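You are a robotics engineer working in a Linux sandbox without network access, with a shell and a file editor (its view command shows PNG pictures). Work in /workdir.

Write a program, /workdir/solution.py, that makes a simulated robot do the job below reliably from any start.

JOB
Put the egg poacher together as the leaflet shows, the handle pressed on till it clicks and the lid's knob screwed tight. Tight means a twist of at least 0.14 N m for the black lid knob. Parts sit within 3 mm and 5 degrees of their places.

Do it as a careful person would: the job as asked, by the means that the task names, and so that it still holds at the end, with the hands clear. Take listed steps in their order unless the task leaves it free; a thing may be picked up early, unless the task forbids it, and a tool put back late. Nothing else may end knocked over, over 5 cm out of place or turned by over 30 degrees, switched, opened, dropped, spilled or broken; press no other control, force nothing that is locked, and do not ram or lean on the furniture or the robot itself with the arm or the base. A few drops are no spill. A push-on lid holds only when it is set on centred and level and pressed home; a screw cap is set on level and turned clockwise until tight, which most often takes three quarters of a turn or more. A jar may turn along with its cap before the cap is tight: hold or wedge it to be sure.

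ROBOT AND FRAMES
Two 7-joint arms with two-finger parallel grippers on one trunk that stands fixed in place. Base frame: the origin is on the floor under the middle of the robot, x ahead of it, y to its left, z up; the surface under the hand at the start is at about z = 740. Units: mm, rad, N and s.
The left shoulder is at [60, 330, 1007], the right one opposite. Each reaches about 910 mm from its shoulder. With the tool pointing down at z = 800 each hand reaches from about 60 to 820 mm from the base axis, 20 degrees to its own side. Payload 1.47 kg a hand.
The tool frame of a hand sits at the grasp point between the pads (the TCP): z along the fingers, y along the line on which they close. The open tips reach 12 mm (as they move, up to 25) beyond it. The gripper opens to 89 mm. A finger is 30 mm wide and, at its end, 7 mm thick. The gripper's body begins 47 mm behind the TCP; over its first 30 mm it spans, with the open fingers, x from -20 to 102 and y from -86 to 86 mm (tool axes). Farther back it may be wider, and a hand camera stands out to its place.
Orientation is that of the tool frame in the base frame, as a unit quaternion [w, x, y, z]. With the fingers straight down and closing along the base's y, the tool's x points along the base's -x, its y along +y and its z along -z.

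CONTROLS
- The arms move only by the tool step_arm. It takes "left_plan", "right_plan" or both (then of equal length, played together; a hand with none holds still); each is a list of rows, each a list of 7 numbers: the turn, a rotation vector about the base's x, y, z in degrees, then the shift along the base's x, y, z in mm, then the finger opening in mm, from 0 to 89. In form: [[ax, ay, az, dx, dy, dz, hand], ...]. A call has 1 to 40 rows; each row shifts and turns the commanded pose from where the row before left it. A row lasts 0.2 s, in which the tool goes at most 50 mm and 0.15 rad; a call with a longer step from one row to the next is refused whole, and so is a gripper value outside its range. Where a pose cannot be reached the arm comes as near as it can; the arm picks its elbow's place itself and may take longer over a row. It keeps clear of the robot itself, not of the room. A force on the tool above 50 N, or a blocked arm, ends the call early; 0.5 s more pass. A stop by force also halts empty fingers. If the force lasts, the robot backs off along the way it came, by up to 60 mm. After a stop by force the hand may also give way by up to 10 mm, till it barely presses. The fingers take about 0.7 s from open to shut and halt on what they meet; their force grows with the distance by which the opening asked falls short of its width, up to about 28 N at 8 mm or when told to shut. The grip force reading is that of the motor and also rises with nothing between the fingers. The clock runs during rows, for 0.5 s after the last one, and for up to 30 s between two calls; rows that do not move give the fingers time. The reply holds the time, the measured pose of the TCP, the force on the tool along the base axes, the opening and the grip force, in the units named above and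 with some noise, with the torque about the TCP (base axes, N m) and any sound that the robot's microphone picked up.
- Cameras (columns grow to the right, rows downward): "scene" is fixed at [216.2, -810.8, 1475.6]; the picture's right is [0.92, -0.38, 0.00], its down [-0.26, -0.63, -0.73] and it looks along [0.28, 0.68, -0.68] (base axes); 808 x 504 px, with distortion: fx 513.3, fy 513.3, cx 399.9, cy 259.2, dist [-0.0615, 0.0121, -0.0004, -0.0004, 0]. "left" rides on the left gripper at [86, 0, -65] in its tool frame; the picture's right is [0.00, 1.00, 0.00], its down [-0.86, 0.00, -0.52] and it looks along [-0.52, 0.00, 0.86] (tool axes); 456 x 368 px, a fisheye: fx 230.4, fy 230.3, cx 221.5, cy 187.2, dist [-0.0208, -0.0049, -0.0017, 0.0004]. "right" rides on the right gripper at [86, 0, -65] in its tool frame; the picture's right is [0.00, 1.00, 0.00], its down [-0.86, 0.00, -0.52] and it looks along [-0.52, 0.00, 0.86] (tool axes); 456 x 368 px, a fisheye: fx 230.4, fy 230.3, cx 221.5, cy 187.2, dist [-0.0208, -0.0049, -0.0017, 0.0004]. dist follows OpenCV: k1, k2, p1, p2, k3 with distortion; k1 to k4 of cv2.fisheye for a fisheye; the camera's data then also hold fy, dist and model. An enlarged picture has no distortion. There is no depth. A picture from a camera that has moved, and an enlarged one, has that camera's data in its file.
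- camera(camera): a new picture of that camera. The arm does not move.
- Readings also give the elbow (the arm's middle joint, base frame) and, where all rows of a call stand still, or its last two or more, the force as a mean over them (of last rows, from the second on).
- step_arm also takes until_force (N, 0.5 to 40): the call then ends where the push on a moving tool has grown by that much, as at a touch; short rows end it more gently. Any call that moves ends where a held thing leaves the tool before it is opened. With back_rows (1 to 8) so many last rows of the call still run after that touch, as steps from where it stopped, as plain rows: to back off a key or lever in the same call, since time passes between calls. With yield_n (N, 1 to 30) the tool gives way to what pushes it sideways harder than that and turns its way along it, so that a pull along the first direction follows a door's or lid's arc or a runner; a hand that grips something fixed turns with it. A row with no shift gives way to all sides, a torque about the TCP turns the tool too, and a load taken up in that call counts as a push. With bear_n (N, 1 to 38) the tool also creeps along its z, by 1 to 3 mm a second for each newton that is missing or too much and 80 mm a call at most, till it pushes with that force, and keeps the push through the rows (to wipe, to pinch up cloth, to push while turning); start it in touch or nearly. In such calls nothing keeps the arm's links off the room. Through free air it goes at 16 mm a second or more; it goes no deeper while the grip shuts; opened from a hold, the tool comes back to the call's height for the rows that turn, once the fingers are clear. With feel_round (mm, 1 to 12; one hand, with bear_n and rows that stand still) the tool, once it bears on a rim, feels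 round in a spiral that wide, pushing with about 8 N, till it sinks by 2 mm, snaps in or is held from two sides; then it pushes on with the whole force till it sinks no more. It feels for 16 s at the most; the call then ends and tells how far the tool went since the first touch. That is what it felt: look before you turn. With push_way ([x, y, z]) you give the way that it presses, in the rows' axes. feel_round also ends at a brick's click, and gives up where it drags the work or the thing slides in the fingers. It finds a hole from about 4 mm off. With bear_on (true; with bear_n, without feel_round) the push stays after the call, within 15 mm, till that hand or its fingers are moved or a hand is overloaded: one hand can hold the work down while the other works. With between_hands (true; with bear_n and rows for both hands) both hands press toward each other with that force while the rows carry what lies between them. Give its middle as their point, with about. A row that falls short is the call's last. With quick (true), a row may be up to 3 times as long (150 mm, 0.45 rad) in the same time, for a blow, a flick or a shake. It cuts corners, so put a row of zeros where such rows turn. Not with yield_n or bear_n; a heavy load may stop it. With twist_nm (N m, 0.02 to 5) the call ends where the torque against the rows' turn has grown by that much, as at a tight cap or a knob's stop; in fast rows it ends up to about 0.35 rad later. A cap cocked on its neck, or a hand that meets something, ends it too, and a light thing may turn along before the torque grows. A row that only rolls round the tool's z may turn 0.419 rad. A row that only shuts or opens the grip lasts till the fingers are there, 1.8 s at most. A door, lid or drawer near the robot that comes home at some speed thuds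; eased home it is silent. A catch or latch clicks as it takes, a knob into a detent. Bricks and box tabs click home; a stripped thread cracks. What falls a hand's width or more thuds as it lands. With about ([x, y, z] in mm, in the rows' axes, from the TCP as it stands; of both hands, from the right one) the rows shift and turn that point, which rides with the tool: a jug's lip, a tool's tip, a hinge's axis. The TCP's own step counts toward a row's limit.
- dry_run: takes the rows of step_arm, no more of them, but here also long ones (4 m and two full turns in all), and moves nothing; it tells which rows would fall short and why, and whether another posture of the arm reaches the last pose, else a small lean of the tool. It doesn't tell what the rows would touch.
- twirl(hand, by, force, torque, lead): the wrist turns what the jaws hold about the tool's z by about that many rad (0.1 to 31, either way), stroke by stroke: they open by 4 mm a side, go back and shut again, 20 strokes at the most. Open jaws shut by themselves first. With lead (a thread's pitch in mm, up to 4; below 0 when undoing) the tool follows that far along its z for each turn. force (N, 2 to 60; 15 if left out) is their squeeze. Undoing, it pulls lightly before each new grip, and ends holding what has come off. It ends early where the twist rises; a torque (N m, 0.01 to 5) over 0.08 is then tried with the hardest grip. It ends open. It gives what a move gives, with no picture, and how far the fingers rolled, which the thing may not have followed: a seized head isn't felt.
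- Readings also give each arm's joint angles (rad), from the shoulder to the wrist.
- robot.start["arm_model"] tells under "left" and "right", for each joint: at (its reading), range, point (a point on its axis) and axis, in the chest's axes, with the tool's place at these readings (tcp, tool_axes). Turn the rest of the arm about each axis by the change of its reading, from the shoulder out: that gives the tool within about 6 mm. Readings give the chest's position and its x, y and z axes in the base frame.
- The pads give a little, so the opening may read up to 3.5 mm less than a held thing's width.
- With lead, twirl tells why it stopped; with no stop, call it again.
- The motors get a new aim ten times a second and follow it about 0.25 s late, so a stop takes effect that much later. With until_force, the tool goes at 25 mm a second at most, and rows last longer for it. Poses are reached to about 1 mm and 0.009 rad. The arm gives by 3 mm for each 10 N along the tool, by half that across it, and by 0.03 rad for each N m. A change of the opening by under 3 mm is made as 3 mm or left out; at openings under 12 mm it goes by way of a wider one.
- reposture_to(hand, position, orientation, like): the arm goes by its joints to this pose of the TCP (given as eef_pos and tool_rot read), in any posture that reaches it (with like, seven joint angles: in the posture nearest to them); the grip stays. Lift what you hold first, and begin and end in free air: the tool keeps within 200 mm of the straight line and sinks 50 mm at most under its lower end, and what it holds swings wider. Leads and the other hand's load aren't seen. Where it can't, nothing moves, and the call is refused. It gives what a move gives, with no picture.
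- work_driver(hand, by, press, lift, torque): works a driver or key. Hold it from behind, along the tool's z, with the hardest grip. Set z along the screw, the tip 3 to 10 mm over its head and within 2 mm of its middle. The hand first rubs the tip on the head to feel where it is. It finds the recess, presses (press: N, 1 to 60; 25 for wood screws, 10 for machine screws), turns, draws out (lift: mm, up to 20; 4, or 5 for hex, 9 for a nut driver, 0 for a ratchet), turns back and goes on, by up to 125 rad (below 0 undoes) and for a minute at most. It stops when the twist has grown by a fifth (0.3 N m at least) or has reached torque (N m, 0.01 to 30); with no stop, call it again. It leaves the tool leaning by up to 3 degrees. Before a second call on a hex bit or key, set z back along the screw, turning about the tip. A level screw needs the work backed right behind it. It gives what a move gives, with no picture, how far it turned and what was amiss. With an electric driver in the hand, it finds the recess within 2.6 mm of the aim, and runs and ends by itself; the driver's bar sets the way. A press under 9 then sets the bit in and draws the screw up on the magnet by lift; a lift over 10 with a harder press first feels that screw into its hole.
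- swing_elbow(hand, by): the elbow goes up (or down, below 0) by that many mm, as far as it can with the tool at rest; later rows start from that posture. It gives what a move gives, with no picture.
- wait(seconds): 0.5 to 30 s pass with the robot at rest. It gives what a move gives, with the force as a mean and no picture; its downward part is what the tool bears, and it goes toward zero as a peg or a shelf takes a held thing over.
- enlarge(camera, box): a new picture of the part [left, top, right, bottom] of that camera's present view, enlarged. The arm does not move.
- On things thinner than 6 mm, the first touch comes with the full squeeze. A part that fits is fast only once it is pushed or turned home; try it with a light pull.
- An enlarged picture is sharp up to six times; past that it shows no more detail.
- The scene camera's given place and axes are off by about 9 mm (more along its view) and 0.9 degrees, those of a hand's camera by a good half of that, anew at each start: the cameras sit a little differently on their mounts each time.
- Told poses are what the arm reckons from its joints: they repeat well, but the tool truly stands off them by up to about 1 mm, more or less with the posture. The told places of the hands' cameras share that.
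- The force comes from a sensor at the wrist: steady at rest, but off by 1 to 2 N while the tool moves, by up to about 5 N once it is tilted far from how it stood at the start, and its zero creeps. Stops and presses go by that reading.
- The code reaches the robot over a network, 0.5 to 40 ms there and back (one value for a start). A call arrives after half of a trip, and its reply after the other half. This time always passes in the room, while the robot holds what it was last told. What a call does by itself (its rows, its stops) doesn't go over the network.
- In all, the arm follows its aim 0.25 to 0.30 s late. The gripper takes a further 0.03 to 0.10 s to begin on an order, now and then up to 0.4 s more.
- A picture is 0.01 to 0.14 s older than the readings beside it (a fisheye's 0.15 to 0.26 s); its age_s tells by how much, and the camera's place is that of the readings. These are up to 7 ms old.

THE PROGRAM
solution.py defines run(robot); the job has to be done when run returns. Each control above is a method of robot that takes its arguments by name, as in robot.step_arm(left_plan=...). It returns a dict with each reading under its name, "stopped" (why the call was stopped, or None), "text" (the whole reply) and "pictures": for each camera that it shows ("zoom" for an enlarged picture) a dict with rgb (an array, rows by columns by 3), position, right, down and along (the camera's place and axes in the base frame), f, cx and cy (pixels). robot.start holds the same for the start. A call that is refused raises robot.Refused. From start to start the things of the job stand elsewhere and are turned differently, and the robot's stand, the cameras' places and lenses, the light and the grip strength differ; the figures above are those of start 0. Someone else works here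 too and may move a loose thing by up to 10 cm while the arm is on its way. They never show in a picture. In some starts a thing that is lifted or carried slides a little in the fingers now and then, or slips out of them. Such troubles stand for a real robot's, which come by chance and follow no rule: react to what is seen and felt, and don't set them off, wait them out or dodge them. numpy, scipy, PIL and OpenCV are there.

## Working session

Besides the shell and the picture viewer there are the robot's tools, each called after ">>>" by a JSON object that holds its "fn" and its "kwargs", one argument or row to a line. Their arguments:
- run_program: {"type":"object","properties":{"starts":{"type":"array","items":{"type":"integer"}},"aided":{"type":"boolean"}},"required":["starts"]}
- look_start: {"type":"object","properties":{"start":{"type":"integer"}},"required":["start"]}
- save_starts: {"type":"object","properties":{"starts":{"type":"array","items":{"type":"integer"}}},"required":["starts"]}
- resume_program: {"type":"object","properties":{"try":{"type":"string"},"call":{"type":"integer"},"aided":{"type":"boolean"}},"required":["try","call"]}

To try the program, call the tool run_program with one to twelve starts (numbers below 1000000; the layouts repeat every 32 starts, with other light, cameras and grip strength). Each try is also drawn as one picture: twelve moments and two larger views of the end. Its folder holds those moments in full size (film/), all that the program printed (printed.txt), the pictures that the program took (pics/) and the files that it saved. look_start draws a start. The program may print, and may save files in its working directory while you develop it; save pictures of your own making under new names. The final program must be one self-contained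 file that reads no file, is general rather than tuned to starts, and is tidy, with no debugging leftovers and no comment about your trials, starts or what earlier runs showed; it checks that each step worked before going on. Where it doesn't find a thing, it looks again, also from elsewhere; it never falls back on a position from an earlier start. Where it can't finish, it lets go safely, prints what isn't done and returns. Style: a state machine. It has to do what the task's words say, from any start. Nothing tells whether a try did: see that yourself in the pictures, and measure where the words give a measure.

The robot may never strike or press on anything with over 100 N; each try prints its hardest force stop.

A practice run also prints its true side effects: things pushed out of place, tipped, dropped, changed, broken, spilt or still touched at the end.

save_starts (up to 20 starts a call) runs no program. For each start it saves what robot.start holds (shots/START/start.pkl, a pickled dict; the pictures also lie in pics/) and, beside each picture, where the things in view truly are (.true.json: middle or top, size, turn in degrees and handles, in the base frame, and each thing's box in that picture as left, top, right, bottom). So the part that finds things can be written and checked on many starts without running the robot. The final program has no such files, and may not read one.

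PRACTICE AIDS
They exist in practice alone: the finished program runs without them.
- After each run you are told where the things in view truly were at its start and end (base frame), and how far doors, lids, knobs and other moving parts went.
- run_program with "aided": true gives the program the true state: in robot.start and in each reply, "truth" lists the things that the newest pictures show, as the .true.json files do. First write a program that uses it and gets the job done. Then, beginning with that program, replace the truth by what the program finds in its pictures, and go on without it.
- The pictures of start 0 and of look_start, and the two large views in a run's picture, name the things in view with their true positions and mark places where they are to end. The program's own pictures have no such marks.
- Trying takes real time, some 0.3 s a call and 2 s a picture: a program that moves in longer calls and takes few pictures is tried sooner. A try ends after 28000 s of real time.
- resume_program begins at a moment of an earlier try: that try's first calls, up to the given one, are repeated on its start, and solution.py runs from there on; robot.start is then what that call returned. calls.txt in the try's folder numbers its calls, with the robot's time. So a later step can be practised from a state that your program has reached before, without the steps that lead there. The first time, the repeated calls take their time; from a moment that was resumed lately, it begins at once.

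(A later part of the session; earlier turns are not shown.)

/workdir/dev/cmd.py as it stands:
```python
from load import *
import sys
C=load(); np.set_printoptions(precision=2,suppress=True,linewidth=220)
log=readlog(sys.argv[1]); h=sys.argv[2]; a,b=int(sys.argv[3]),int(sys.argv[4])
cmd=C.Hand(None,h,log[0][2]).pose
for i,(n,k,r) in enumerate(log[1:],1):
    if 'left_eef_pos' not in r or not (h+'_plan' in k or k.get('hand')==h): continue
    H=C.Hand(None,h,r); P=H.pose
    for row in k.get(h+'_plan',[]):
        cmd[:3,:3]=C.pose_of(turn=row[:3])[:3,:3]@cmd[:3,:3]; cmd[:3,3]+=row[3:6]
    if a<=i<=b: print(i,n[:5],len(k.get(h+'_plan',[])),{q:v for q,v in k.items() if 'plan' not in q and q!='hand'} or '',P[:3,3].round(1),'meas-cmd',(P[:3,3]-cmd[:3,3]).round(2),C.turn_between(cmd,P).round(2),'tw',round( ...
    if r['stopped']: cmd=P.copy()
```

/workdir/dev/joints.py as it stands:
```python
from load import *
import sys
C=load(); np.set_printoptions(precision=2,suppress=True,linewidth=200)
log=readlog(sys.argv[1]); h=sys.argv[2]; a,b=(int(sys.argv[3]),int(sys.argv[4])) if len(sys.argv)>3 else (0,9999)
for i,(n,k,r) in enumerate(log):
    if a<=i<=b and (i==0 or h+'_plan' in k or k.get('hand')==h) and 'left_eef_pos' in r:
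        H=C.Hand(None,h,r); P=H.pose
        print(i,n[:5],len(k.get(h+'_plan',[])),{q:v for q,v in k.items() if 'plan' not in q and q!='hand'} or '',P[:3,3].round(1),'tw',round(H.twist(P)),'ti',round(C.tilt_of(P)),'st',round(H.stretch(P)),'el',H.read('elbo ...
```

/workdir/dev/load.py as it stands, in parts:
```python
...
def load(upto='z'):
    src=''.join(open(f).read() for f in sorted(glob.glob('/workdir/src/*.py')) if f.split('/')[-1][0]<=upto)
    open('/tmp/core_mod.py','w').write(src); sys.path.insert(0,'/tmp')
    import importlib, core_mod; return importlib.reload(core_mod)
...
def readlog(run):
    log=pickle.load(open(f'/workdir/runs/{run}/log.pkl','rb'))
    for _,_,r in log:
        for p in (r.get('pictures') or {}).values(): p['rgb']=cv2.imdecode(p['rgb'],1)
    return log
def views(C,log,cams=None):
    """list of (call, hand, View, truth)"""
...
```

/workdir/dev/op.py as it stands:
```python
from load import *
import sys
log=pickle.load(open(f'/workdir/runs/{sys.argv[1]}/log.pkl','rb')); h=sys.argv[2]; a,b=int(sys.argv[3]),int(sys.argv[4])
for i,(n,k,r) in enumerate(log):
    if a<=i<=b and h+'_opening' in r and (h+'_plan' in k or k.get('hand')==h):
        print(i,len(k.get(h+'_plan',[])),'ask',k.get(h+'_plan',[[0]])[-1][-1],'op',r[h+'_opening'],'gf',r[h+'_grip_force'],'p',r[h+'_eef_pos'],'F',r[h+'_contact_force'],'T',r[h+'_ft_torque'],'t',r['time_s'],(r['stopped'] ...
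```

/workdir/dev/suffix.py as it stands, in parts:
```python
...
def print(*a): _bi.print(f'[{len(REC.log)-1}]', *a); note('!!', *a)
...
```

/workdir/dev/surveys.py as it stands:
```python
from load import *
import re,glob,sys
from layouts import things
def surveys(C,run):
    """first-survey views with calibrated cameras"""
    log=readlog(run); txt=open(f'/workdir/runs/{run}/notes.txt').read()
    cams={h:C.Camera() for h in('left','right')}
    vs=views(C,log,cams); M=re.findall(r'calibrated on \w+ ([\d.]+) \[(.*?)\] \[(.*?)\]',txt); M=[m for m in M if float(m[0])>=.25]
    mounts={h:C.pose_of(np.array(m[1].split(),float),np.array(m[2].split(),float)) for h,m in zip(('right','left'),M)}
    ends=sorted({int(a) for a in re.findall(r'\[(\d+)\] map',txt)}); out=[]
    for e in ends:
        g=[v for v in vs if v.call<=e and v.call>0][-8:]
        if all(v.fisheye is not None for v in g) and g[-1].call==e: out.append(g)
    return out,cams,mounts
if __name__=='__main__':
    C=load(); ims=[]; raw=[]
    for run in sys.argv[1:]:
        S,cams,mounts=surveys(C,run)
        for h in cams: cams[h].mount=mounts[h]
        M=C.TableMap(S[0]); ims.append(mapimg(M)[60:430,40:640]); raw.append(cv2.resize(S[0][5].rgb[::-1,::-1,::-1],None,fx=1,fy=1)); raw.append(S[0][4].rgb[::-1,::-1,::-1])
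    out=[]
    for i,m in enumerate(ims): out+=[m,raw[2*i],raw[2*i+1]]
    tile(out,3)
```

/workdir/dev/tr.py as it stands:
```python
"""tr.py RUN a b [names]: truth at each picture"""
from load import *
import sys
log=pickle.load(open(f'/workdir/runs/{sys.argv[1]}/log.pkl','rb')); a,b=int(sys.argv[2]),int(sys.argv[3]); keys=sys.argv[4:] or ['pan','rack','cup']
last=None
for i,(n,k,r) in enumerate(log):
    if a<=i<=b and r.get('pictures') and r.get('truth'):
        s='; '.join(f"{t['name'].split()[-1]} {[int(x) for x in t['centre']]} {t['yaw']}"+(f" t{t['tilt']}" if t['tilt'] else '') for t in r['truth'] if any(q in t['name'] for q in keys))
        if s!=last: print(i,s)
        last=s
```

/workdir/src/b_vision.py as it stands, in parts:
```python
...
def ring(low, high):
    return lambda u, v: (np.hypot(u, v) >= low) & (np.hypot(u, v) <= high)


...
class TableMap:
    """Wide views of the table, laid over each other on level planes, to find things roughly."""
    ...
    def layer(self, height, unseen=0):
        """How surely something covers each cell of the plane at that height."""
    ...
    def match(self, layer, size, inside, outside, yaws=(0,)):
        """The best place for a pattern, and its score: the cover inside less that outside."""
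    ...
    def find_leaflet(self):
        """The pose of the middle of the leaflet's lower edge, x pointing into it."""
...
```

```bash
cd /workdir/dev; grep -v "^\[[0-9]*\] map" ../runs/020_start15/notes.txt | sed -n '/SEAT_LID/,/RECOVER/p' | cut -c1-200; grep -v "^\[[0-9]*\] map" ../runs/020_start4/notes.txt | sed -n '/SEAT_LID/,/RECOVER/p' | cut -c1-200;  grep -v "^\[[0-9]*\] map" ../runs/020_start13/notes.txt | sed -n '/SEAT_LID/,/RECOVER/p' | cut -c1-200; python3 tr.py 020_start15 255 270 lid pan; python3 op.py 020_start15 left 255 268
```

```text
[244] == SEAT_LID
[248]   fit#47 inspect lid q 0.96 n 218 moved [-1.5 -0.8 -0.1] [0. 0. 0.] err [1.  1.7 0.6]
[248] lid direct 0.0 left f0 p0 a0 s0 -> [581.  13.] yaw -16
[250]   fit#48 measure_pan pan q 0.97 n 318 moved [-0.2  2.2 -0.4] [0.  0.  0.2] err [ 2.4  0.4 -1.9] yaw 0.4
[253]   fit#49 confirm lid q 0.99 n 192 moved [ 0.1  0.2 -0.3] [0. 0. 0.] err [1.1 1.9 0.4]
[258]   fit#50 measure_load lid q 0.84 n 142 moved [-0.4  0.5 -0.3] [ 0.2 -0.3  0. ] err [0.7 0.9 0. ]
[260]   fit#51 measure_load lid q 0.80 n 148 moved [-9.5  0.3 -9. ] [ 0.2  2.  -0. ] err [-6.9  2.9 -9.1] tilt 0/2
[261]   fit#52 confirm_pan pan q 0.64 n 125 moved [-0.7 -0.8  0. ] [ 0.  0. -0.] err [ 1.4  0.4 -1.9] yaw 0.4
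[263] put at -1.5
[266] == CHECK_SEAT
[268]   fit#53 measure_seated lid q 0.36 n 140 moved [ 2.1  0.2 -0. ] [ 0.  0. -0.] err [-4.9  2.7 -8.2] tilt 1/0
[268] !! CHECK_SEAT: the lid is not where it was expected
[268] == RECOVER
[247] == SEAT_LID
[251]   fit#47 inspect lid q 0.99 n 218 moved [-1.   0.2  0. ] [0. 0. 0.] err [ 1.  -0.3  0.7]
[251] lid direct 0.0 left f0 p0 a0 s0 -> [580. -27.] yaw -17
[253]   fit#48 measure_pan pan q 0.97 n 342 moved [ 2.4 -1.  -0.1] [0.  0.  0.1] err [ 1.8 -0.8 -1.7] yaw -0.1
[256]   fit#49 confirm lid q 0.95 n 194 moved [-0.1 -0.6 -0.2] [0. 0. 0.] err [ 0.9 -0.9  0.5]
[261]   fit#50 measure_load lid q 0.97 n 143 moved [-0.4 -0.5 -0.4] [-0.2  0.  -0. ] err [ 0.5 -0.2  0. ]
[263]   fit#51 measure_load lid q 0.57 n 141 moved [-9.8  0.4 -5.2] [0.2 6.1 0. ] err [-6.3  1.4 -6.1] tilt 0/6
[264]   fit#52 confirm_pan pan q 0.76 n 142 moved [-0.7 -1.   0. ] [ 0.   0.  -0.1] err [ 0.6 -1.1 -1.7] yaw -0.1
[266] put at 2.5
[269] == CHECK_SEAT
[271]   fit#53 measure_seated lid q 0.44 n 140 moved [ 2.2  0.4 -0. ] [0. 0. 0.] err [-4.1  0.8 -6. ] tilt 3/0
[271] !! CHECK_SEAT: the lid is not where it was expected
[271] == RECOVER
[368] == SEAT_LID
[370]   fit#64 inspect lid q 0.98 n 218 moved [-0.   1.1 -0. ] [0. 0. 0.] err [0.5 0.1 0.7]
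[370] lid direct 0.0 left f40 p0 a0 s0 -> [641.  17.] yaw -20
[373]   fit#65 measure_pan pan q 0.98 n 370 moved [ 0.3  1.1 -0.3] [0. 0. 0.] err [ 1.4  0.8 -1.4] yaw -0.2
[377]   fit#66 confirm lid q 0.92 n 193 moved [-0.1  0.3 -0. ] [0. 0. 0.] err [0.3 0.4 0.6]
[382]   fit#67 measure_load lid q 0.93 n 142 moved [-0.4 -0.3 -0.2] [ 0.1 -0.   0. ] err [ 0.3 -0.2  0.4]
[385]   fit#68 measure_load lid q 0.68 n 143 moved [-0.3 -0.2  0.2] [ 0.3 -0.3  0. ] err [-0.5 -0.5 -0.1]
[386]   fit#69 confirm_pan pan q 1.00 n 96 moved [ 0.4 -1.5 -0. ] [ 0.  0. -0.] err [ 0.4 -0.5 -1.4] yaw -0.2
[388] put at 1.4
[391] == CHECK_SEAT
[393]   fit#70 measure_seated lid q 0.96 n 140 moved [0.5 1.  0.7] [ 0.  0. -0.] err [ 0.3  0.3 -0.1]
[393] lid off by [1.3 0. ]
[393] == SET_KNOB
[397]   fit#71 inspect knob q 1.00 n 95 moved [-1.5 -1.8 -0.2] [0. 0. 0.] err [-1.   0.2 -0.2]
[397] knob direct 1.2 right f0 p0 a0 s0 -> [641.  16.] yaw 40
[400]   fit#72 measure_pan pan q 0.69 n 378 moved [-0.   0.2 -0.3] [0.  0.  0.2] err [ 0.6 -0.4 -1.7] yaw 0.0
[404]   fit#73 confirm knob q 0.97 n 112 moved [-0.2 -0.7  0. ] [0. 0. 0.] err [-1.2 -0.5 -0.2]
[409]   fit#74 measure_load knob q 1.00 n 78 moved [ 0.1 -0.   0.3] [-0.   0.2  0. ] err [-0.3 -0.2  0.4]
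[414]   fit#75 set_knob lid q 0.53 n 156 moved [-0.5 -1.6  0. ] [ 0.  0. -0.] err [-0.6 -0.9 -0.3]
[416]   fit#76 measure_load knob q 1.00 n 76 moved [0.5 0.5 0. ] [ 0.1 -0.   0. ] err [-0.8 -0.6  0.4]
[421] touch True [-0.5 -0.3  4.9]
[424] == SCREW_KNOB
[427]   fit#77 confirm lid q 0.44 n 203 moved [-1.  -3.1  0.1] [ 0.  0. -0.] err [-0.6 -1.2 -0.2]
[427] !! SCREW_KNOB: the lid is not where it was expected
[427] == RECOVER
258 pan [596, -2, 772] -46.0; lid [565, 257, 827] -90.0; knob [609, -419, 754] -102.0; handle [718, -128, 799] -46.0
260 pan [596, -2, 772] -46.0; lid [581, 14, 847] -106.0; knob [609, -419, 754] -102.0; handle [718, -128, 799] -46.0
261 pan [596, -2, 772] -46.0; lid [581, 14, 848] -106.0; knob [609, -419, 754] -102.0; handle [718, -128, 799] -46.0
268 pan [596, -2, 772] -46.0; lid [588, 12, 830] -106.0 t1; knob [609, -419, 754] -102.0; handle [718, -128, 799] -46.0
255 15 ask 56.0 op 55.7 gf 0.1 p [566.0, 257.6, 796.0] F [0.3, 0.2, -0.1] T [-0.03, 0.05, -0.01] t 439.5 
256 1 ask 0.0 op 26.0 gf 27.5 p [566.0, 257.0, 797.3] F [-0.5, -0.1, 3.5] T [-0.04, -0.04, 0.1] t 440.6 
257 7 ask 0.0 op 26.0 gf 28.1 p [566.1, 257.6, 858.3] F [0.1, 0.3, -3.3] T [-0.05, 0.03, -0.01] t 442.6 
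259 13 ask 0.0 op 26.0 gf 28.3 p [582.7, 13.9, 878.2] F [0.1, 0.3, -3.2] T [-0.05, 0.02, -0.01] t 445.9 
262 3 ask 0.0 op 26.0 gf 27.8 p [588.4, 13.8, 878.2] F [0.2, 0.0, -3.3] T [-0.01, 0.04, -0.01] t 447.3 
263 18 ask 0.0 op 26.0 gf 28.2 p [588.8, 12.3, 860.9] F [0.4, 0.2, -1.9] T [-0.08, 0.0, -0.01] t 450.9 stopped in row 16 (left hand): the force on the tool changed
264 1 ask 0.0 op 26.0 gf 27.5 p [588.8, 12.3, 860.9] F [0.0, 0.4, -2.9] T [-0.09, 0.02, -0.02] t 451.7 
265 1 ask 56.0 op 56.4 gf 0.1 p [588.7, 12.1, 861.9] F [0.0, 0.1, 0.1] T [-0.02, 0.0, -0.01] t 452.6 
266 3 ask 56.0 op 56.4 gf 0.0 p [588.4, 12.5, 885.5] F [-0.1, 0.3, -0.5] T [-0.06, 0.0, -0.01] t 453.8 
267 7 ask 56.0 op 56.4 gf 0.1 p [557.6, 28.7, 984.1] F [0.3, 0.2, 0.1] T [-0.04, 0.05, 0.0] t 455.8 
```

```bash
cd /workdir/dev; python3 op.py 020_start11 right 60 71 | cut -c1-170;  python3 op.py 020_start11 left 145 154 | cut -c1-170; python3 op.py 020_start11 left 186 196 | cut -c1-170; python3 op.py 020_start2 left 200 210 | cut -c1-170; python3 op.py 020_start13 right 62 68 | cut -c1-170; python3 tr.py 020_start11 60 230 rack handle;  python3 tr.py 020_start2 200 230 cup
```

```text
60 12 ask 89.0 op 88.8 gf 0.2 p [606.8, -77.7, 938.2] F [0.3, -0.4, 0.1] T [0.04, 0.04, 0.0] t 110.8 
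61 6 ask 89.0 op 88.8 gf 0.1 p [572.6, 18.0, 957.1] F [-0.1, -0.1, 0.5] T [0.01, 0.01, 0.0] t 112.6 
63 1 ask 56.0 op 56.1 gf 0.0 p [572.6, 18.0, 957.1] F [0.0, -0.2, 0.4] T [0.03, 0.0, 0.0] t 113.8 
64 12 ask 56.0 op 56.1 gf 0.0 p [702.1, -308.3, 847.9] F [0.0, 0.3, 0.7] T [-0.03, -0.01, 0.0] t 116.8 
65 5 ask 56.0 op 56.1 gf 0.1 p [723.8, -368.4, 826.9] F [0.0, -0.1, 0.3] T [0.01, 0.01, 0.0] t 118.4 
67 3 ask 56.0 op 56.1 gf 0.1 p [725.0, -368.3, 827.1] F [-0.2, 0.0, 0.4] T [0.0, -0.02, 0.01] t 119.6 
68 20 ask 56.0 op 56.1 gf 0.2 p [725.0, -368.5, 768.3] F [0.0, 0.0, 0.5] T [0.0, 0.01, 0.01] t 124.2 
69 1 ask 0.0 op 26.1 gf 28.2 p [725.1, -368.4, 768.3] F [-0.1, 0.2, 0.5] T [0.02, 0.03, 0.01] t 125.4 
70 7 ask 0.0 op 0.0 gf 22.8 p [725.1, -368.0, 831.2] F [0.1, -0.2, 0.2] T [0.02, 0.02, 0.01] t 127.2 stopped in row 7 (right hand): the held thing left the tool;
71 2 ask 0.0 op 0.0 gf 22.7 p [725.1, -368.4, 851.5] F [0.0, 0.1, 0.3] T [-0.01, 0.01, 0.0] t 128.2 
145 4 ask 0.0 op 0.0 gf 22.8 p [645.4, 20.8, 971.8] F [0.1, 0.3, -0.5] T [-0.06, 0.01, -0.02] t 267.3 
147 1 ask 46.0 op 45.5 gf 0.0 p [645.3, 20.8, 971.9] F [0.0, 0.4, -0.4] T [-0.06, -0.01, -0.02] t 268.6 
148 13 ask 46.0 op 45.5 gf 0.1 p [500.5, -170.9, 826.8] F [-0.2, 0.2, -0.1] T [-0.02, -0.03, -0.01] t 271.8 
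150 3 ask 46.0 op 45.5 gf 0.0 p [499.4, -170.3, 827.8] F [0.0, 0.1, -0.1] T [0.0, 0.02, 0.0] t 273.1 
151 20 ask 46.0 op 45.5 gf 0.1 p [498.6, -170.5, 770.5] F [0.3, 0.2, -0.3] T [-0.03, 0.04, -0.01] t 277.6 
152 1 ask 0.0 op 15.8 gf 27.9 p [498.6, -170.5, 770.4] F [0.1, 0.4, 0.3] T [-0.06, 0.05, -0.03] t 278.8 
153 7 ask 0.0 op 0.0 gf 22.6 p [499.1, -170.2, 831.1] F [-0.3, 0.2, -0.1] T [-0.02, -0.04, -0.01] t 280.2 stopped in row 5 (left hand): the held thing left the tool; 
154 2 ask 0.0 op 0.0 gf 22.5 p [499.1, -170.0, 850.7] F [-0.1, 0.3, -0.2] T [-0.03, -0.01, 0.0] t 281.2 
187 1 ask 46.0 op 45.9 gf 0.0 p [646.3, 23.1, 972.3] F [0.0, 0.7, -0.4] T [-0.12, -0.03, -0.04] t 333.5 
188 13 ask 46.0 op 45.9 gf 0.1 p [500.0, -169.3, 827.3] F [0.3, 0.2, -0.1] T [-0.03, 0.04, -0.02] t 336.6 
190 3 ask 46.0 op 45.9 gf 0.0 p [499.3, -170.2, 827.6] F [0.2, 0.0, 0.0] T [0.0, 0.03, 0.0] t 337.9 
191 20 ask 46.0 op 45.9 gf 0.0 p [498.5, -169.7, 771.3] F [-0.1, 0.1, 0.1] T [-0.01, -0.01, 0.01] t 342.5 
192 1 ask 0.0 op 15.8 gf 27.9 p [498.4, -169.6, 771.3] F [0.2, -0.1, 0.1] T [-0.03, 0.02, 0.01] t 343.7 
193 7 ask 0.0 op 15.8 gf 28.5 p [498.2, -169.5, 833.3] F [0.4, 0.2, -2.0] T [-0.02, 0.06, 0.0] t 345.6 
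195 12 ask 0.0 op 0.0 gf 20.9 p [608.0, 23.1, 856.5] F [0.2, -0.4, 0.3] T [0.04, 0.05, -0.01] t 348.1 stopped in row 8 (left hand): the held thing left the tool; 
196 2 ask 0.0 op 0.0 gf 21.6 p [608.0, 23.6, 876.1] F [0.2, 0.0, 0.0] T [0.01, 0.03, -0.01] t 349.1 
200 12 ask 89.0 op 88.8 gf 0.0 p [584.8, 192.1, 887.5] F [-0.1, -0.1, -0.7] T [-0.01, -0.02, 0.03] t 348.1 
201 12 ask 89.0 op 88.8 gf 0.0 p [574.5, 448.8, 820.3] F [-0.1, -0.1, -0.3] T [0.01, -0.02, 0.01] t 351.1 
203 0 ask 0 op 88.8 gf 0.0 p [574.3, 449.0, 820.5] F [-0.1, 0.3, -0.4] T [-0.04, -0.01, 0.01] t 352.8 
204 3 ask 89.0 op 88.8 gf 0.0 p [574.6, 447.0, 819.5] F [0.0, 0.1, -0.4] T [-0.02, -0.01, 0.02] t 354.0 
205 16 ask 89.0 op 88.8 gf 0.1 p [574.8, 447.5, 778.0] F [-0.2, -0.1, -0.1] T [0.0, -0.03, 0.01] t 357.7 
206 1 ask 0.0 op 72.0 gf 28.0 p [574.8, 447.5, 778.3] F [-0.2, 0.0, -0.1] T [-0.01, -0.04, 0.01] t 359.4 
207 7 ask 0.0 op 72.0 gf 27.9 p [574.7, 447.4, 841.0] F [-0.3, 0.4, -0.7] T [-0.07, -0.04, 0.01] t 361.4 
209 12 ask 0.0 op 0.0 gf 15.0 p [569.0, 384.4, 865.6] F [-0.1, -0.1, -0.1] T [0.0, -0.02, 0.02] t 362.9 stopped in row 4 (left hand): the held thing left the tool; 
210 2 ask 0.0 op 0.0 gf 14.9 p [569.0, 384.0, 885.6] F [-0.2, -0.1, -0.6] T [0.0, -0.03, 0.01] t 363.9 
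62 9 ask 56.0 op 55.9 gf 0.0 p [782.3, -317.3, 828.6] F [-0.1, 0.1, 0.0] T [-0.01, -0.03, -0.01] t 108.6 
64 3 ask 56.0 op 55.9 gf 0.1 p [781.5, -316.5, 827.7] F [-0.2, 0.1, -0.1] T [-0.01, -0.04, 0.0] t 109.8 
65 20 ask 56.0 op 55.9 gf 0.1 p [782.9, -316.1, 769.5] F [-0.1, -0.1, 0.0] T [0.01, -0.02, 0.0] t 114.4 
66 1 ask 0.0 op 27.4 gf 27.7 p [782.8, -316.0, 769.4] F [-0.1, -0.1, 0.2] T [0.03, 0.01, 0.02] t 115.5 
67 7 ask 0.0 op 0.0 gf 23.1 p [782.6, -316.4, 831.8] F [-0.1, 0.2, 0.2] T [-0.04, -0.01, -0.01] t 117.4 stopped in row 7 (right hand): the held thing left the tool;
68 2 ask 0.0 op 0.0 gf 23.2 p [782.7, -316.4, 852.3] F [-0.5, 0.1, 0.1] T [-0.03, -0.08, -0.01] t 118.4 
62 rack [501, -171, 756] -89.0; handle [774, -421, 749] -46.0
76 rack [501, -171, 756] -89.0; handle [775, -417, 749] -54.0
111 rack [501, -171, 756] -89.0; handle [775, -417, 810] -54.0
113 rack [501, -171, 756] -89.0; handle [727, -121, 833] -46.0
115 rack [501, -171, 756] -89.0; handle [757, -74, 827] -46.0
117 rack [501, -171, 756] -89.0; handle [764, -86, 834] -47.0
124 rack [501, -171, 756] -89.0; handle [764, -86, 800] -47.0
142 rack [501, -171, 756] -89.0; handle [768, -83, 799] -46.0
159 rack [500, -171, 756] -88.0; handle [768, -83, 799] -46.0
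194 rack [500, -171, 818] -88.0; handle [768, -83, 799] -46.0
200 rack [539, -96, 790] -62.0 t22; handle [768, -83, 799] -46.0
202 rack [580, -79, 797] -47.0; cup [739, 131, 761] -132.0; cup [712, 277, 761] 46.0; cup [573, 448, 761] -60.0; cup [583, -26, 781] 87.0
208 rack [580, -79, 797] -47.0; cup [739, 131, 761] -132.0; cup [712, 277, 761] 46.0; cup [574, 449, 824] -60.0; cup [583, -26, 781] 87.0
215 rack [580, -79, 797] -47.0; cup [739, 131, 761] -132.0; cup [712, 277, 761] 46.0; cup [540, 541, 753] 167.0 t166; cup [583, -26, 781] 87.0
```

```bash
cd /workdir/dev; grep -v "^\[[0-9]*\] map" ../runs/020_start10/notes.txt | sed -n '/HOOK_HANDLE/,/RECOVER/p' | head -30| cut -c1-220; python3 cmd.py 020_start10 left 80 99 | cut -c1-260; python3 joints.py 020_start10 left 88 99 | cut -c1-200; grep -v "^\[[0-9]*\] map" ../runs/020_start13/notes.txt | awk -F'[][]' '$2>225 && $2<290' | cut -c1-200
```

```text
[54] == HOOK_HANDLE
[58]   fit#0 inspect handle q 1.00 n 240 moved [ 1.8 -4.3 -0.2] [0.  0.  1.4] err [-0.3 -0.4 -0.2] yaw -0.6
[58] handle direct 3.3 right f180 p0 a0 s0 -> [ 455. -198.] yaw -157
[61]   fit#1 measure_pan pan q 0.96 n 208 moved [ 1.2  0.  -0.7] [0.  0.  0.1] err [-0.7 -1.1 -0.7] yaw 0.1
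[66]   fit#2 confirm handle q 0.90 n 240 moved [ 0.5  0.1 -0.1] [0. 0. 0.] err [ 0.2 -0.4 -0.3] yaw -0.6
[71]   fit#3 measure_load handle q 0.95 n 81 moved [ 0.8 -0.2 -0. ] [-0.   0.5 -0. ] err [ 0.6 -1.  -0.8] yaw -0.7
[77]   fit#4 measure_lug pan q 0.76 n 170 moved [-0.1  1.   0.1] [0. 0. 0.] err [-0.2 -2.  -0.6] yaw 0.1
[79]   fit#5 measure_load handle q 0.93 n 43 moved [-1.   0.3  1.3] [-0.   0.3  0.9] err [ 0.2 -1.4  0.4] yaw 0.8
[84] touch True [0.3 0.3 3.8]
[87] == PRESS_HANDLE
[89]   fit#6 measure_pan pan q 0.87 n 358 moved [ 0.  -0.8 -0.3] [ 0.   0.  -0.2] err [-0.5 -0.2 -0.9] yaw -0.1
[89] press [('right', -87, 0), ('left', -14, 0)]
[94] touch True [0.2 0.7 1.7]
[95] bear 20 False F [-9.7 -3.3 20.7] T [-0.04 -0.06 -0.03] z 29.4 tw -87
[97]     left hand out of reach, approached as far as the arm can row 2 (row 2: the arm would meet the other arm; short by 32.0 mm and 0.052 rad)
[98]     left hand out of reach, approached as far as the arm can row 1 (row 1: the arm would meet the other arm; short by 33.0 mm and 0.052 rad)
[98] !! PRESS_HANDLE: the left hand did not get to its goal
[98] == RECOVER
90 step_ 1  [ 470.1  370.5 1030.1] meas-cmd [ 0.09  1.28 -0.66] [-0.31  0.13  0.13] tw 0 el [  46.  344. 1304.] F [-0.1 -0.3  0.4]  
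96 step_ 12  [459.7  22.8 923.9] meas-cmd [-0.95  1.43 -0.53] [-0.01  0.47  0.18] tw -8 el [ 142.  275. 1288.] F [ 0.3 -0.3  0.7]  
97 step_ 10  [459.6 -10.  914.3] meas-cmd [  4.36 190.15  57.16] [-0.13  0.34 17.38] tw -10 el [ 156.  261. 1280.] F [-0.1 -0.2  0.5] ['row 2 (row 2: the arm would meet the other arm; short by 32.0 mm and 0.052 rad)'] 
98 step_ 8  [459.6  -9.8 914.3] meas-cmd [  9.66 379.07 114.85] [-0.28  0.19 34.58] tw -10 el [ 156.  261. 1280.] F [ 0.2 -0.2  0.4] ['row 1 (row 1: the arm would meet the other arm; short by 33.0 mm and 0.052 rad)'] 
99 step_ 1  [459.5 -10.5 913.7] meas-cmd [  9.56 378.37 114.25] [-0.28  0.19 34.58] tw -9 el [ 156.  261. 1280.] F [ 0.1 -0.1  0.6]  
90 step_ 1  [ 470.1  370.5 1030.1] tw 0 ti 1 st 432 el [  46.  344. 1304.] [ 0.15 -0.23 -0.23  2.09 -0.05  1.28  0.04] op 0.0 F [-0.1 -0.3  0.4]  
96 step_ 12  [459.7  22.8 923.9] tw -8 ti 0 st 459 el [ 142.  275. 1288.] [ 0.52  0.16  0.15  1.97 -0.02  1.01 -0.13] op 0.0 F [ 0.3 -0.3  0.7]  
97 step_ 10  [459.6 -10.  914.3] tw -10 ti 0 st 473 el [ 156.  261. 1280.] [ 0.55  0.23  0.17  1.91 -0.05  1.   -0.13] op 0.0 F [-0.1 -0.2  0.5] ['left hand out of reach, approached as far as the arm 
98 step_ 8  [459.6  -9.8 914.3] tw -10 ti 0 st 473 el [ 156.  261. 1280.] [ 0.55  0.23  0.17  1.91 -0.05  1.   -0.13] op 0.0 F [ 0.2 -0.2  0.4] ['left hand out of reach, approached as far as the arm c
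99 step_ 1  [459.5 -10.5 913.7] tw -9 ti 0 st 473 el [ 156.  261. 1280.] [ 0.55  0.23  0.17  1.91 -0.05  0.99 -0.13] op 15.0 F [ 0.1 -0.1  0.6]  
[228]   fit#32 measure_load cup q 0.73 n 260 moved [-1.  -0.7 -0.1] [-0.1 -0.1 -0.5] err [-0.9  0.1 -1.8] yaw -0.3
[229]   fit#33 confirm_pan pan q 0.97 n 87 moved [-0.9 -0.5  0.2] [ 0.  0. -0.] err [ 0.6  0.5 -1.1] yaw -0.1
[231] put at 4.6
[234] == CHECK_SEAT
[236]   fit#34 measure_seated cup q 1.00 n 299 moved [-0.  -0.  -0.1] [0.  0.  0.6] err [ 0.4 -0.3 -0.6] yaw 0.4
[236] cup off by [0.9 0.6]
[236] == SEAT_CUP
[238]   fit#35 inspect cup q 1.00 n 299 moved [-0.1 -0.  -0.8] [ 0.   0.  -0.7] err [-0.3 -0.2 -0.4] yaw -0.1
[238] cup direct 3.0 left f0 p8 a0 s0 -> [695.  13.] yaw -5
[241]   fit#36 measure_pan pan q 0.98 n 375 moved [ 0.3  0.9 -0.3] [ 0.   0.  -0.1] err [ 1.5  0.9 -1.4] yaw -0.2
[245]   fit#37 confirm cup q 0.76 n 298 moved [-0.5  0.7 -0.3] [ 0.   0.  -0.1] err [-0.7  0.6 -0.6] yaw -0.1
[250]   fit#38 measure_load cup q 0.69 n 265 moved [0.5 0.3 0. ] [ 0.2 -0.4 -0.3] err [ 0.1  0.1 -1.1] yaw -0.4
[252]   fit#39 measure_load cup q 0.49 n 246 moved [-0.7 -0.2  3.8] [-0.5 -0.1  4.6] err [ 0.6 -0.7  0.9] yaw -0.7 tilt 4/0
[253]   fit#40 confirm_pan pan q 0.96 n 253 moved [-0.2 -1.4  0. ] [ 0.   0.  -0.1] err [ 0.3  0.1 -1.4] yaw -0.2
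[255] put at 10.9
[257]   fit#41 measure_load cup q 0.48 n 244 moved [ 0.2  0.1 -0. ] [ 0.1 -0.4 -0.2] err [ 1.1 -0.7  1.2] yaw -1.6 tilt 4/0
[258]   fit#42 confirm_pan pan q 0.98 n 247 moved [-0.  -0.1  0.1] [ 0.  0. -0.] err [ 0.1  0.1 -1.3] yaw -0.3
[260] put at 10.7
[262]   fit#43 measure_load cup q 0.48 n 246 moved [ 0.1  0.  -0.2] [0.1 0.1 0.3] err [ 0.4 -0.5  0.8] yaw -1.2 tilt 4/0
[263]   fit#44 confirm_pan pan q 0.98 n 247 moved [-0.1  0.2 -0. ] [0. 0. 0.] err [ 0.2  0.2 -1.3] yaw -0.3
[265] put at 10.6
[265] !! SEAT_CUP: the cup does not come to rest at its place
[265] == RECOVER
[269]   fit#45 measure_load cup q 0.52 n 247 moved [-1.2  0.1 -0.3] [0.1 0.1 0.2] err [-0.4  0.3  1.3] yaw -0.6 tilt 4/0
[271] put at 2.0
[274] == SURVEY
```

```bash
cd /workdir/dev; python3 tr.py 020_start13 250 264 | cut -c1-260; python3 op.py 020_start13 left 246 266 | cut -c1-150; python3 fits.py 020_start13:38,39,40 020_start15:51 020_start13:77,75 -c 4 -s .8
```

```text
250 pan [656, -1, 772] -50.0; rack [642, 17, 797] -50.0; cup [763, 219, 761] 168.0; cup [756, 339, 825] -2.0; cup [588, 22, 781] 175.0; cup [646, 69, 781] 85.0; handle [769, -135, 799] -50.0
252 pan [656, -1, 772] -50.0; rack [642, 17, 797] -50.0; cup [763, 219, 761] 168.0; cup [695, 13, 845] 0.0 t4; cup [588, 22, 781] 175.0; cup [646, 69, 781] 85.0; handle [769, -135, 799] -50.0
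257 pan [656, -1, 772] -50.0; rack [642, 16, 797] -50.0; cup [763, 219, 761] 168.0; cup [694, 13, 841] -4.0 t4; cup [588, 22, 781] 175.0; cup [646, 69, 781] 85.0; handle [769, -135, 799] -50.0
246 3 ask 89.0 op 88.8 gf 0.0 p [754.6, 338.2, 819.3] F [0.3, -0.1, 0.0] T [0.03, 0.04, 0.03] t 418.6 
247 16 ask 89.0 op 88.8 gf 0.0 p [755.1, 338.8, 776.9] F [0.3, -0.3, 0.1] T [0.06, 0.04, 0.03] t 422.4 
248 1 ask 0.0 op 72.2 gf 27.5 p [755.3, 338.8, 777.3] F [0.3, -0.4, 0.0] T [0.06, 0.05, 0.03] t 423.8 
249 7 ask 0.0 op 72.2 gf 27.6 p [754.7, 339.0, 840.8] F [0.3, -0.3, -0.3] T [0.06, 0.04, 0.02] t 425.8 
251 14 ask 0.0 op 71.8 gf 26.4 p [695.0, 12.3, 859.0] F [0.2, -0.2, 0.0] T [0.05, 0.04, 0.02] t 429.4 
254 3 ask 0.0 op 71.8 gf 26.6 p [694.2, 12.5, 858.9] F [0.5, -0.4, 0.0] T [0.08, 0.09, 0.03] t 430.8 
255 30 ask 0.0 op 71.8 gf 26.9 p [695.5, 12.2, 804.2] F [0.5, -0.2, 0.4] T [0.04, 0.05, 0.01] t 434.7 stopped in row 17 (left hand): the force on the 
256 5 ask 0.0 op 71.8 gf 26.5 p [694.5, 12.3, 855.3] F [0.3, -0.4, -0.2] T [0.07, 0.04, 0.02] t 436.3 
259 3 ask 0.0 op 71.8 gf 26.7 p [694.5, 12.2, 855.1] F [0.2, -0.4, 0.0] T [0.08, 0.03, 0.03] t 437.7 
260 29 ask 0.0 op 71.8 gf 26.8 p [694.4, 11.8, 804.1] F [0.4, -0.3, 0.1] T [0.04, 0.05, 0.02] t 441.5 stopped in row 16 (left hand): the force on the 
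261 5 ask 0.0 op 71.8 gf 26.6 p [693.8, 12.4, 855.1] F [0.4, 0.0, -0.4] T [0.01, 0.07, 0.01] t 443.1 
264 3 ask 0.0 op 71.8 gf 26.3 p [694.7, 11.9, 854.5] F [0.3, -0.2, -0.4] T [0.04, 0.04, 0.01] t 444.5 
265 29 ask 0.0 op 71.8 gf 26.9 p [694.6, 12.4, 804.2] F [0.0, -0.4, 0.5] T [0.12, 0.02, 0.03] t 448.3 stopped in row 16 (left hand): the force on the 
266 2 ask 0.0 op 71.8 gf 26.4 p [694.6, 12.6, 823.9] F [0.6, -0.5, -0.3] T [0.09, 0.1, 0.02] t 449.2 
```

View /tmp/m.png

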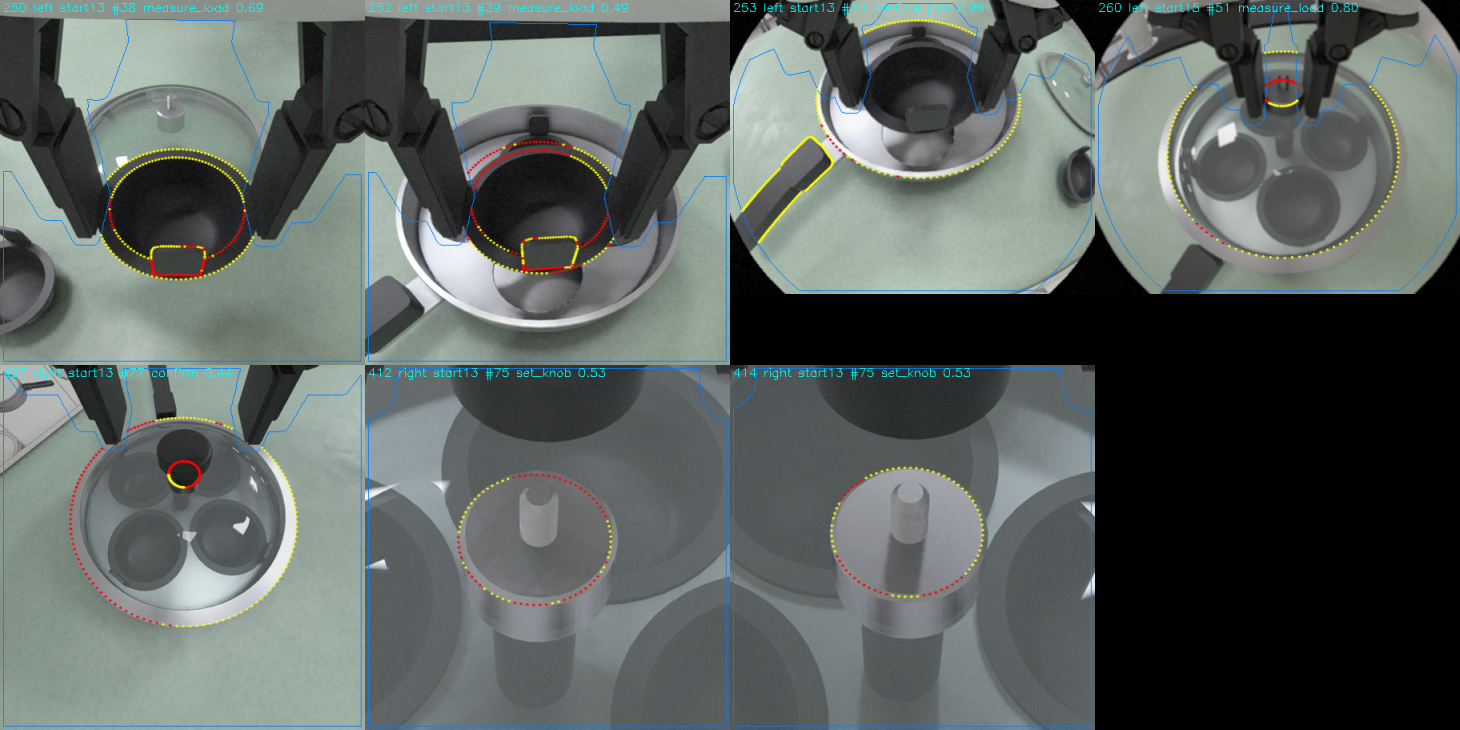

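```bash
cd /workdir/dev; cat > t_pan.py <<'E'
from surveys import *
C=load()
for run in sys.argv[1:]:
    S,cams,mounts=surveys(C,run)
    log=readlog(run); vs=views(C,log,cams)
    for h in mounts: cams[h].mount=mounts[h]
    for name,g in (('first',S[0]),('last',[v for v in vs if v.fisheye is not None][-8:])):
        M=C.TableMap(g); M.find_leaflet(); L=np.maximum(M.layer(64),1-M.on_table); out=[]
        for ins in (C.ring(0,100),C.ring(85,100)):
            s,p=M.match(L,120,ins,C.ring(104,118)); L2=L.copy(); L2[np.hypot(C.MAP_X-p[0,3],C.MAP_Y-p[1,3])<105]=0
            s2,p2=M.match(L2,120,ins,C.ring(104,118)); out.append(f'{s:.2f} {p[:2,3].round()} next {s2:.2f}')
        print(run,name,out)
E
python3 t_pan.py 020_start{13,15,4,12}
```

```text
020_start13 first ['0.91 [640.  18.] next 0.27', '0.87 [640.  18.] next 0.22']
020_start13 last ['0.58 [640.  18.] next 0.21', '0.67 [640.  18.] next 0.15']
020_start15 first ['0.89 [580.  15.] next 0.30', '0.86 [580.  15.] next 0.24']
020_start15 last ['0.54 [585.  15.] next 0.23', '0.60 [585.  15.] next 0.14']
020_start4 first ['0.93 [580. -30.] next 0.29', '0.90 [582. -30.] next 0.25']
020_start4 last ['0.51 [585. -30.] next 0.21', '0.60 [585. -30.] next 0.15']
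020_start12 first ['0.91 [625.  30.] next 0.30', '0.88 [625.  30.] next 0.24']
020_start12 last ['0.67 [630.  25.] next 0.30', '0.69 [630.  25.] next 0.20']
```

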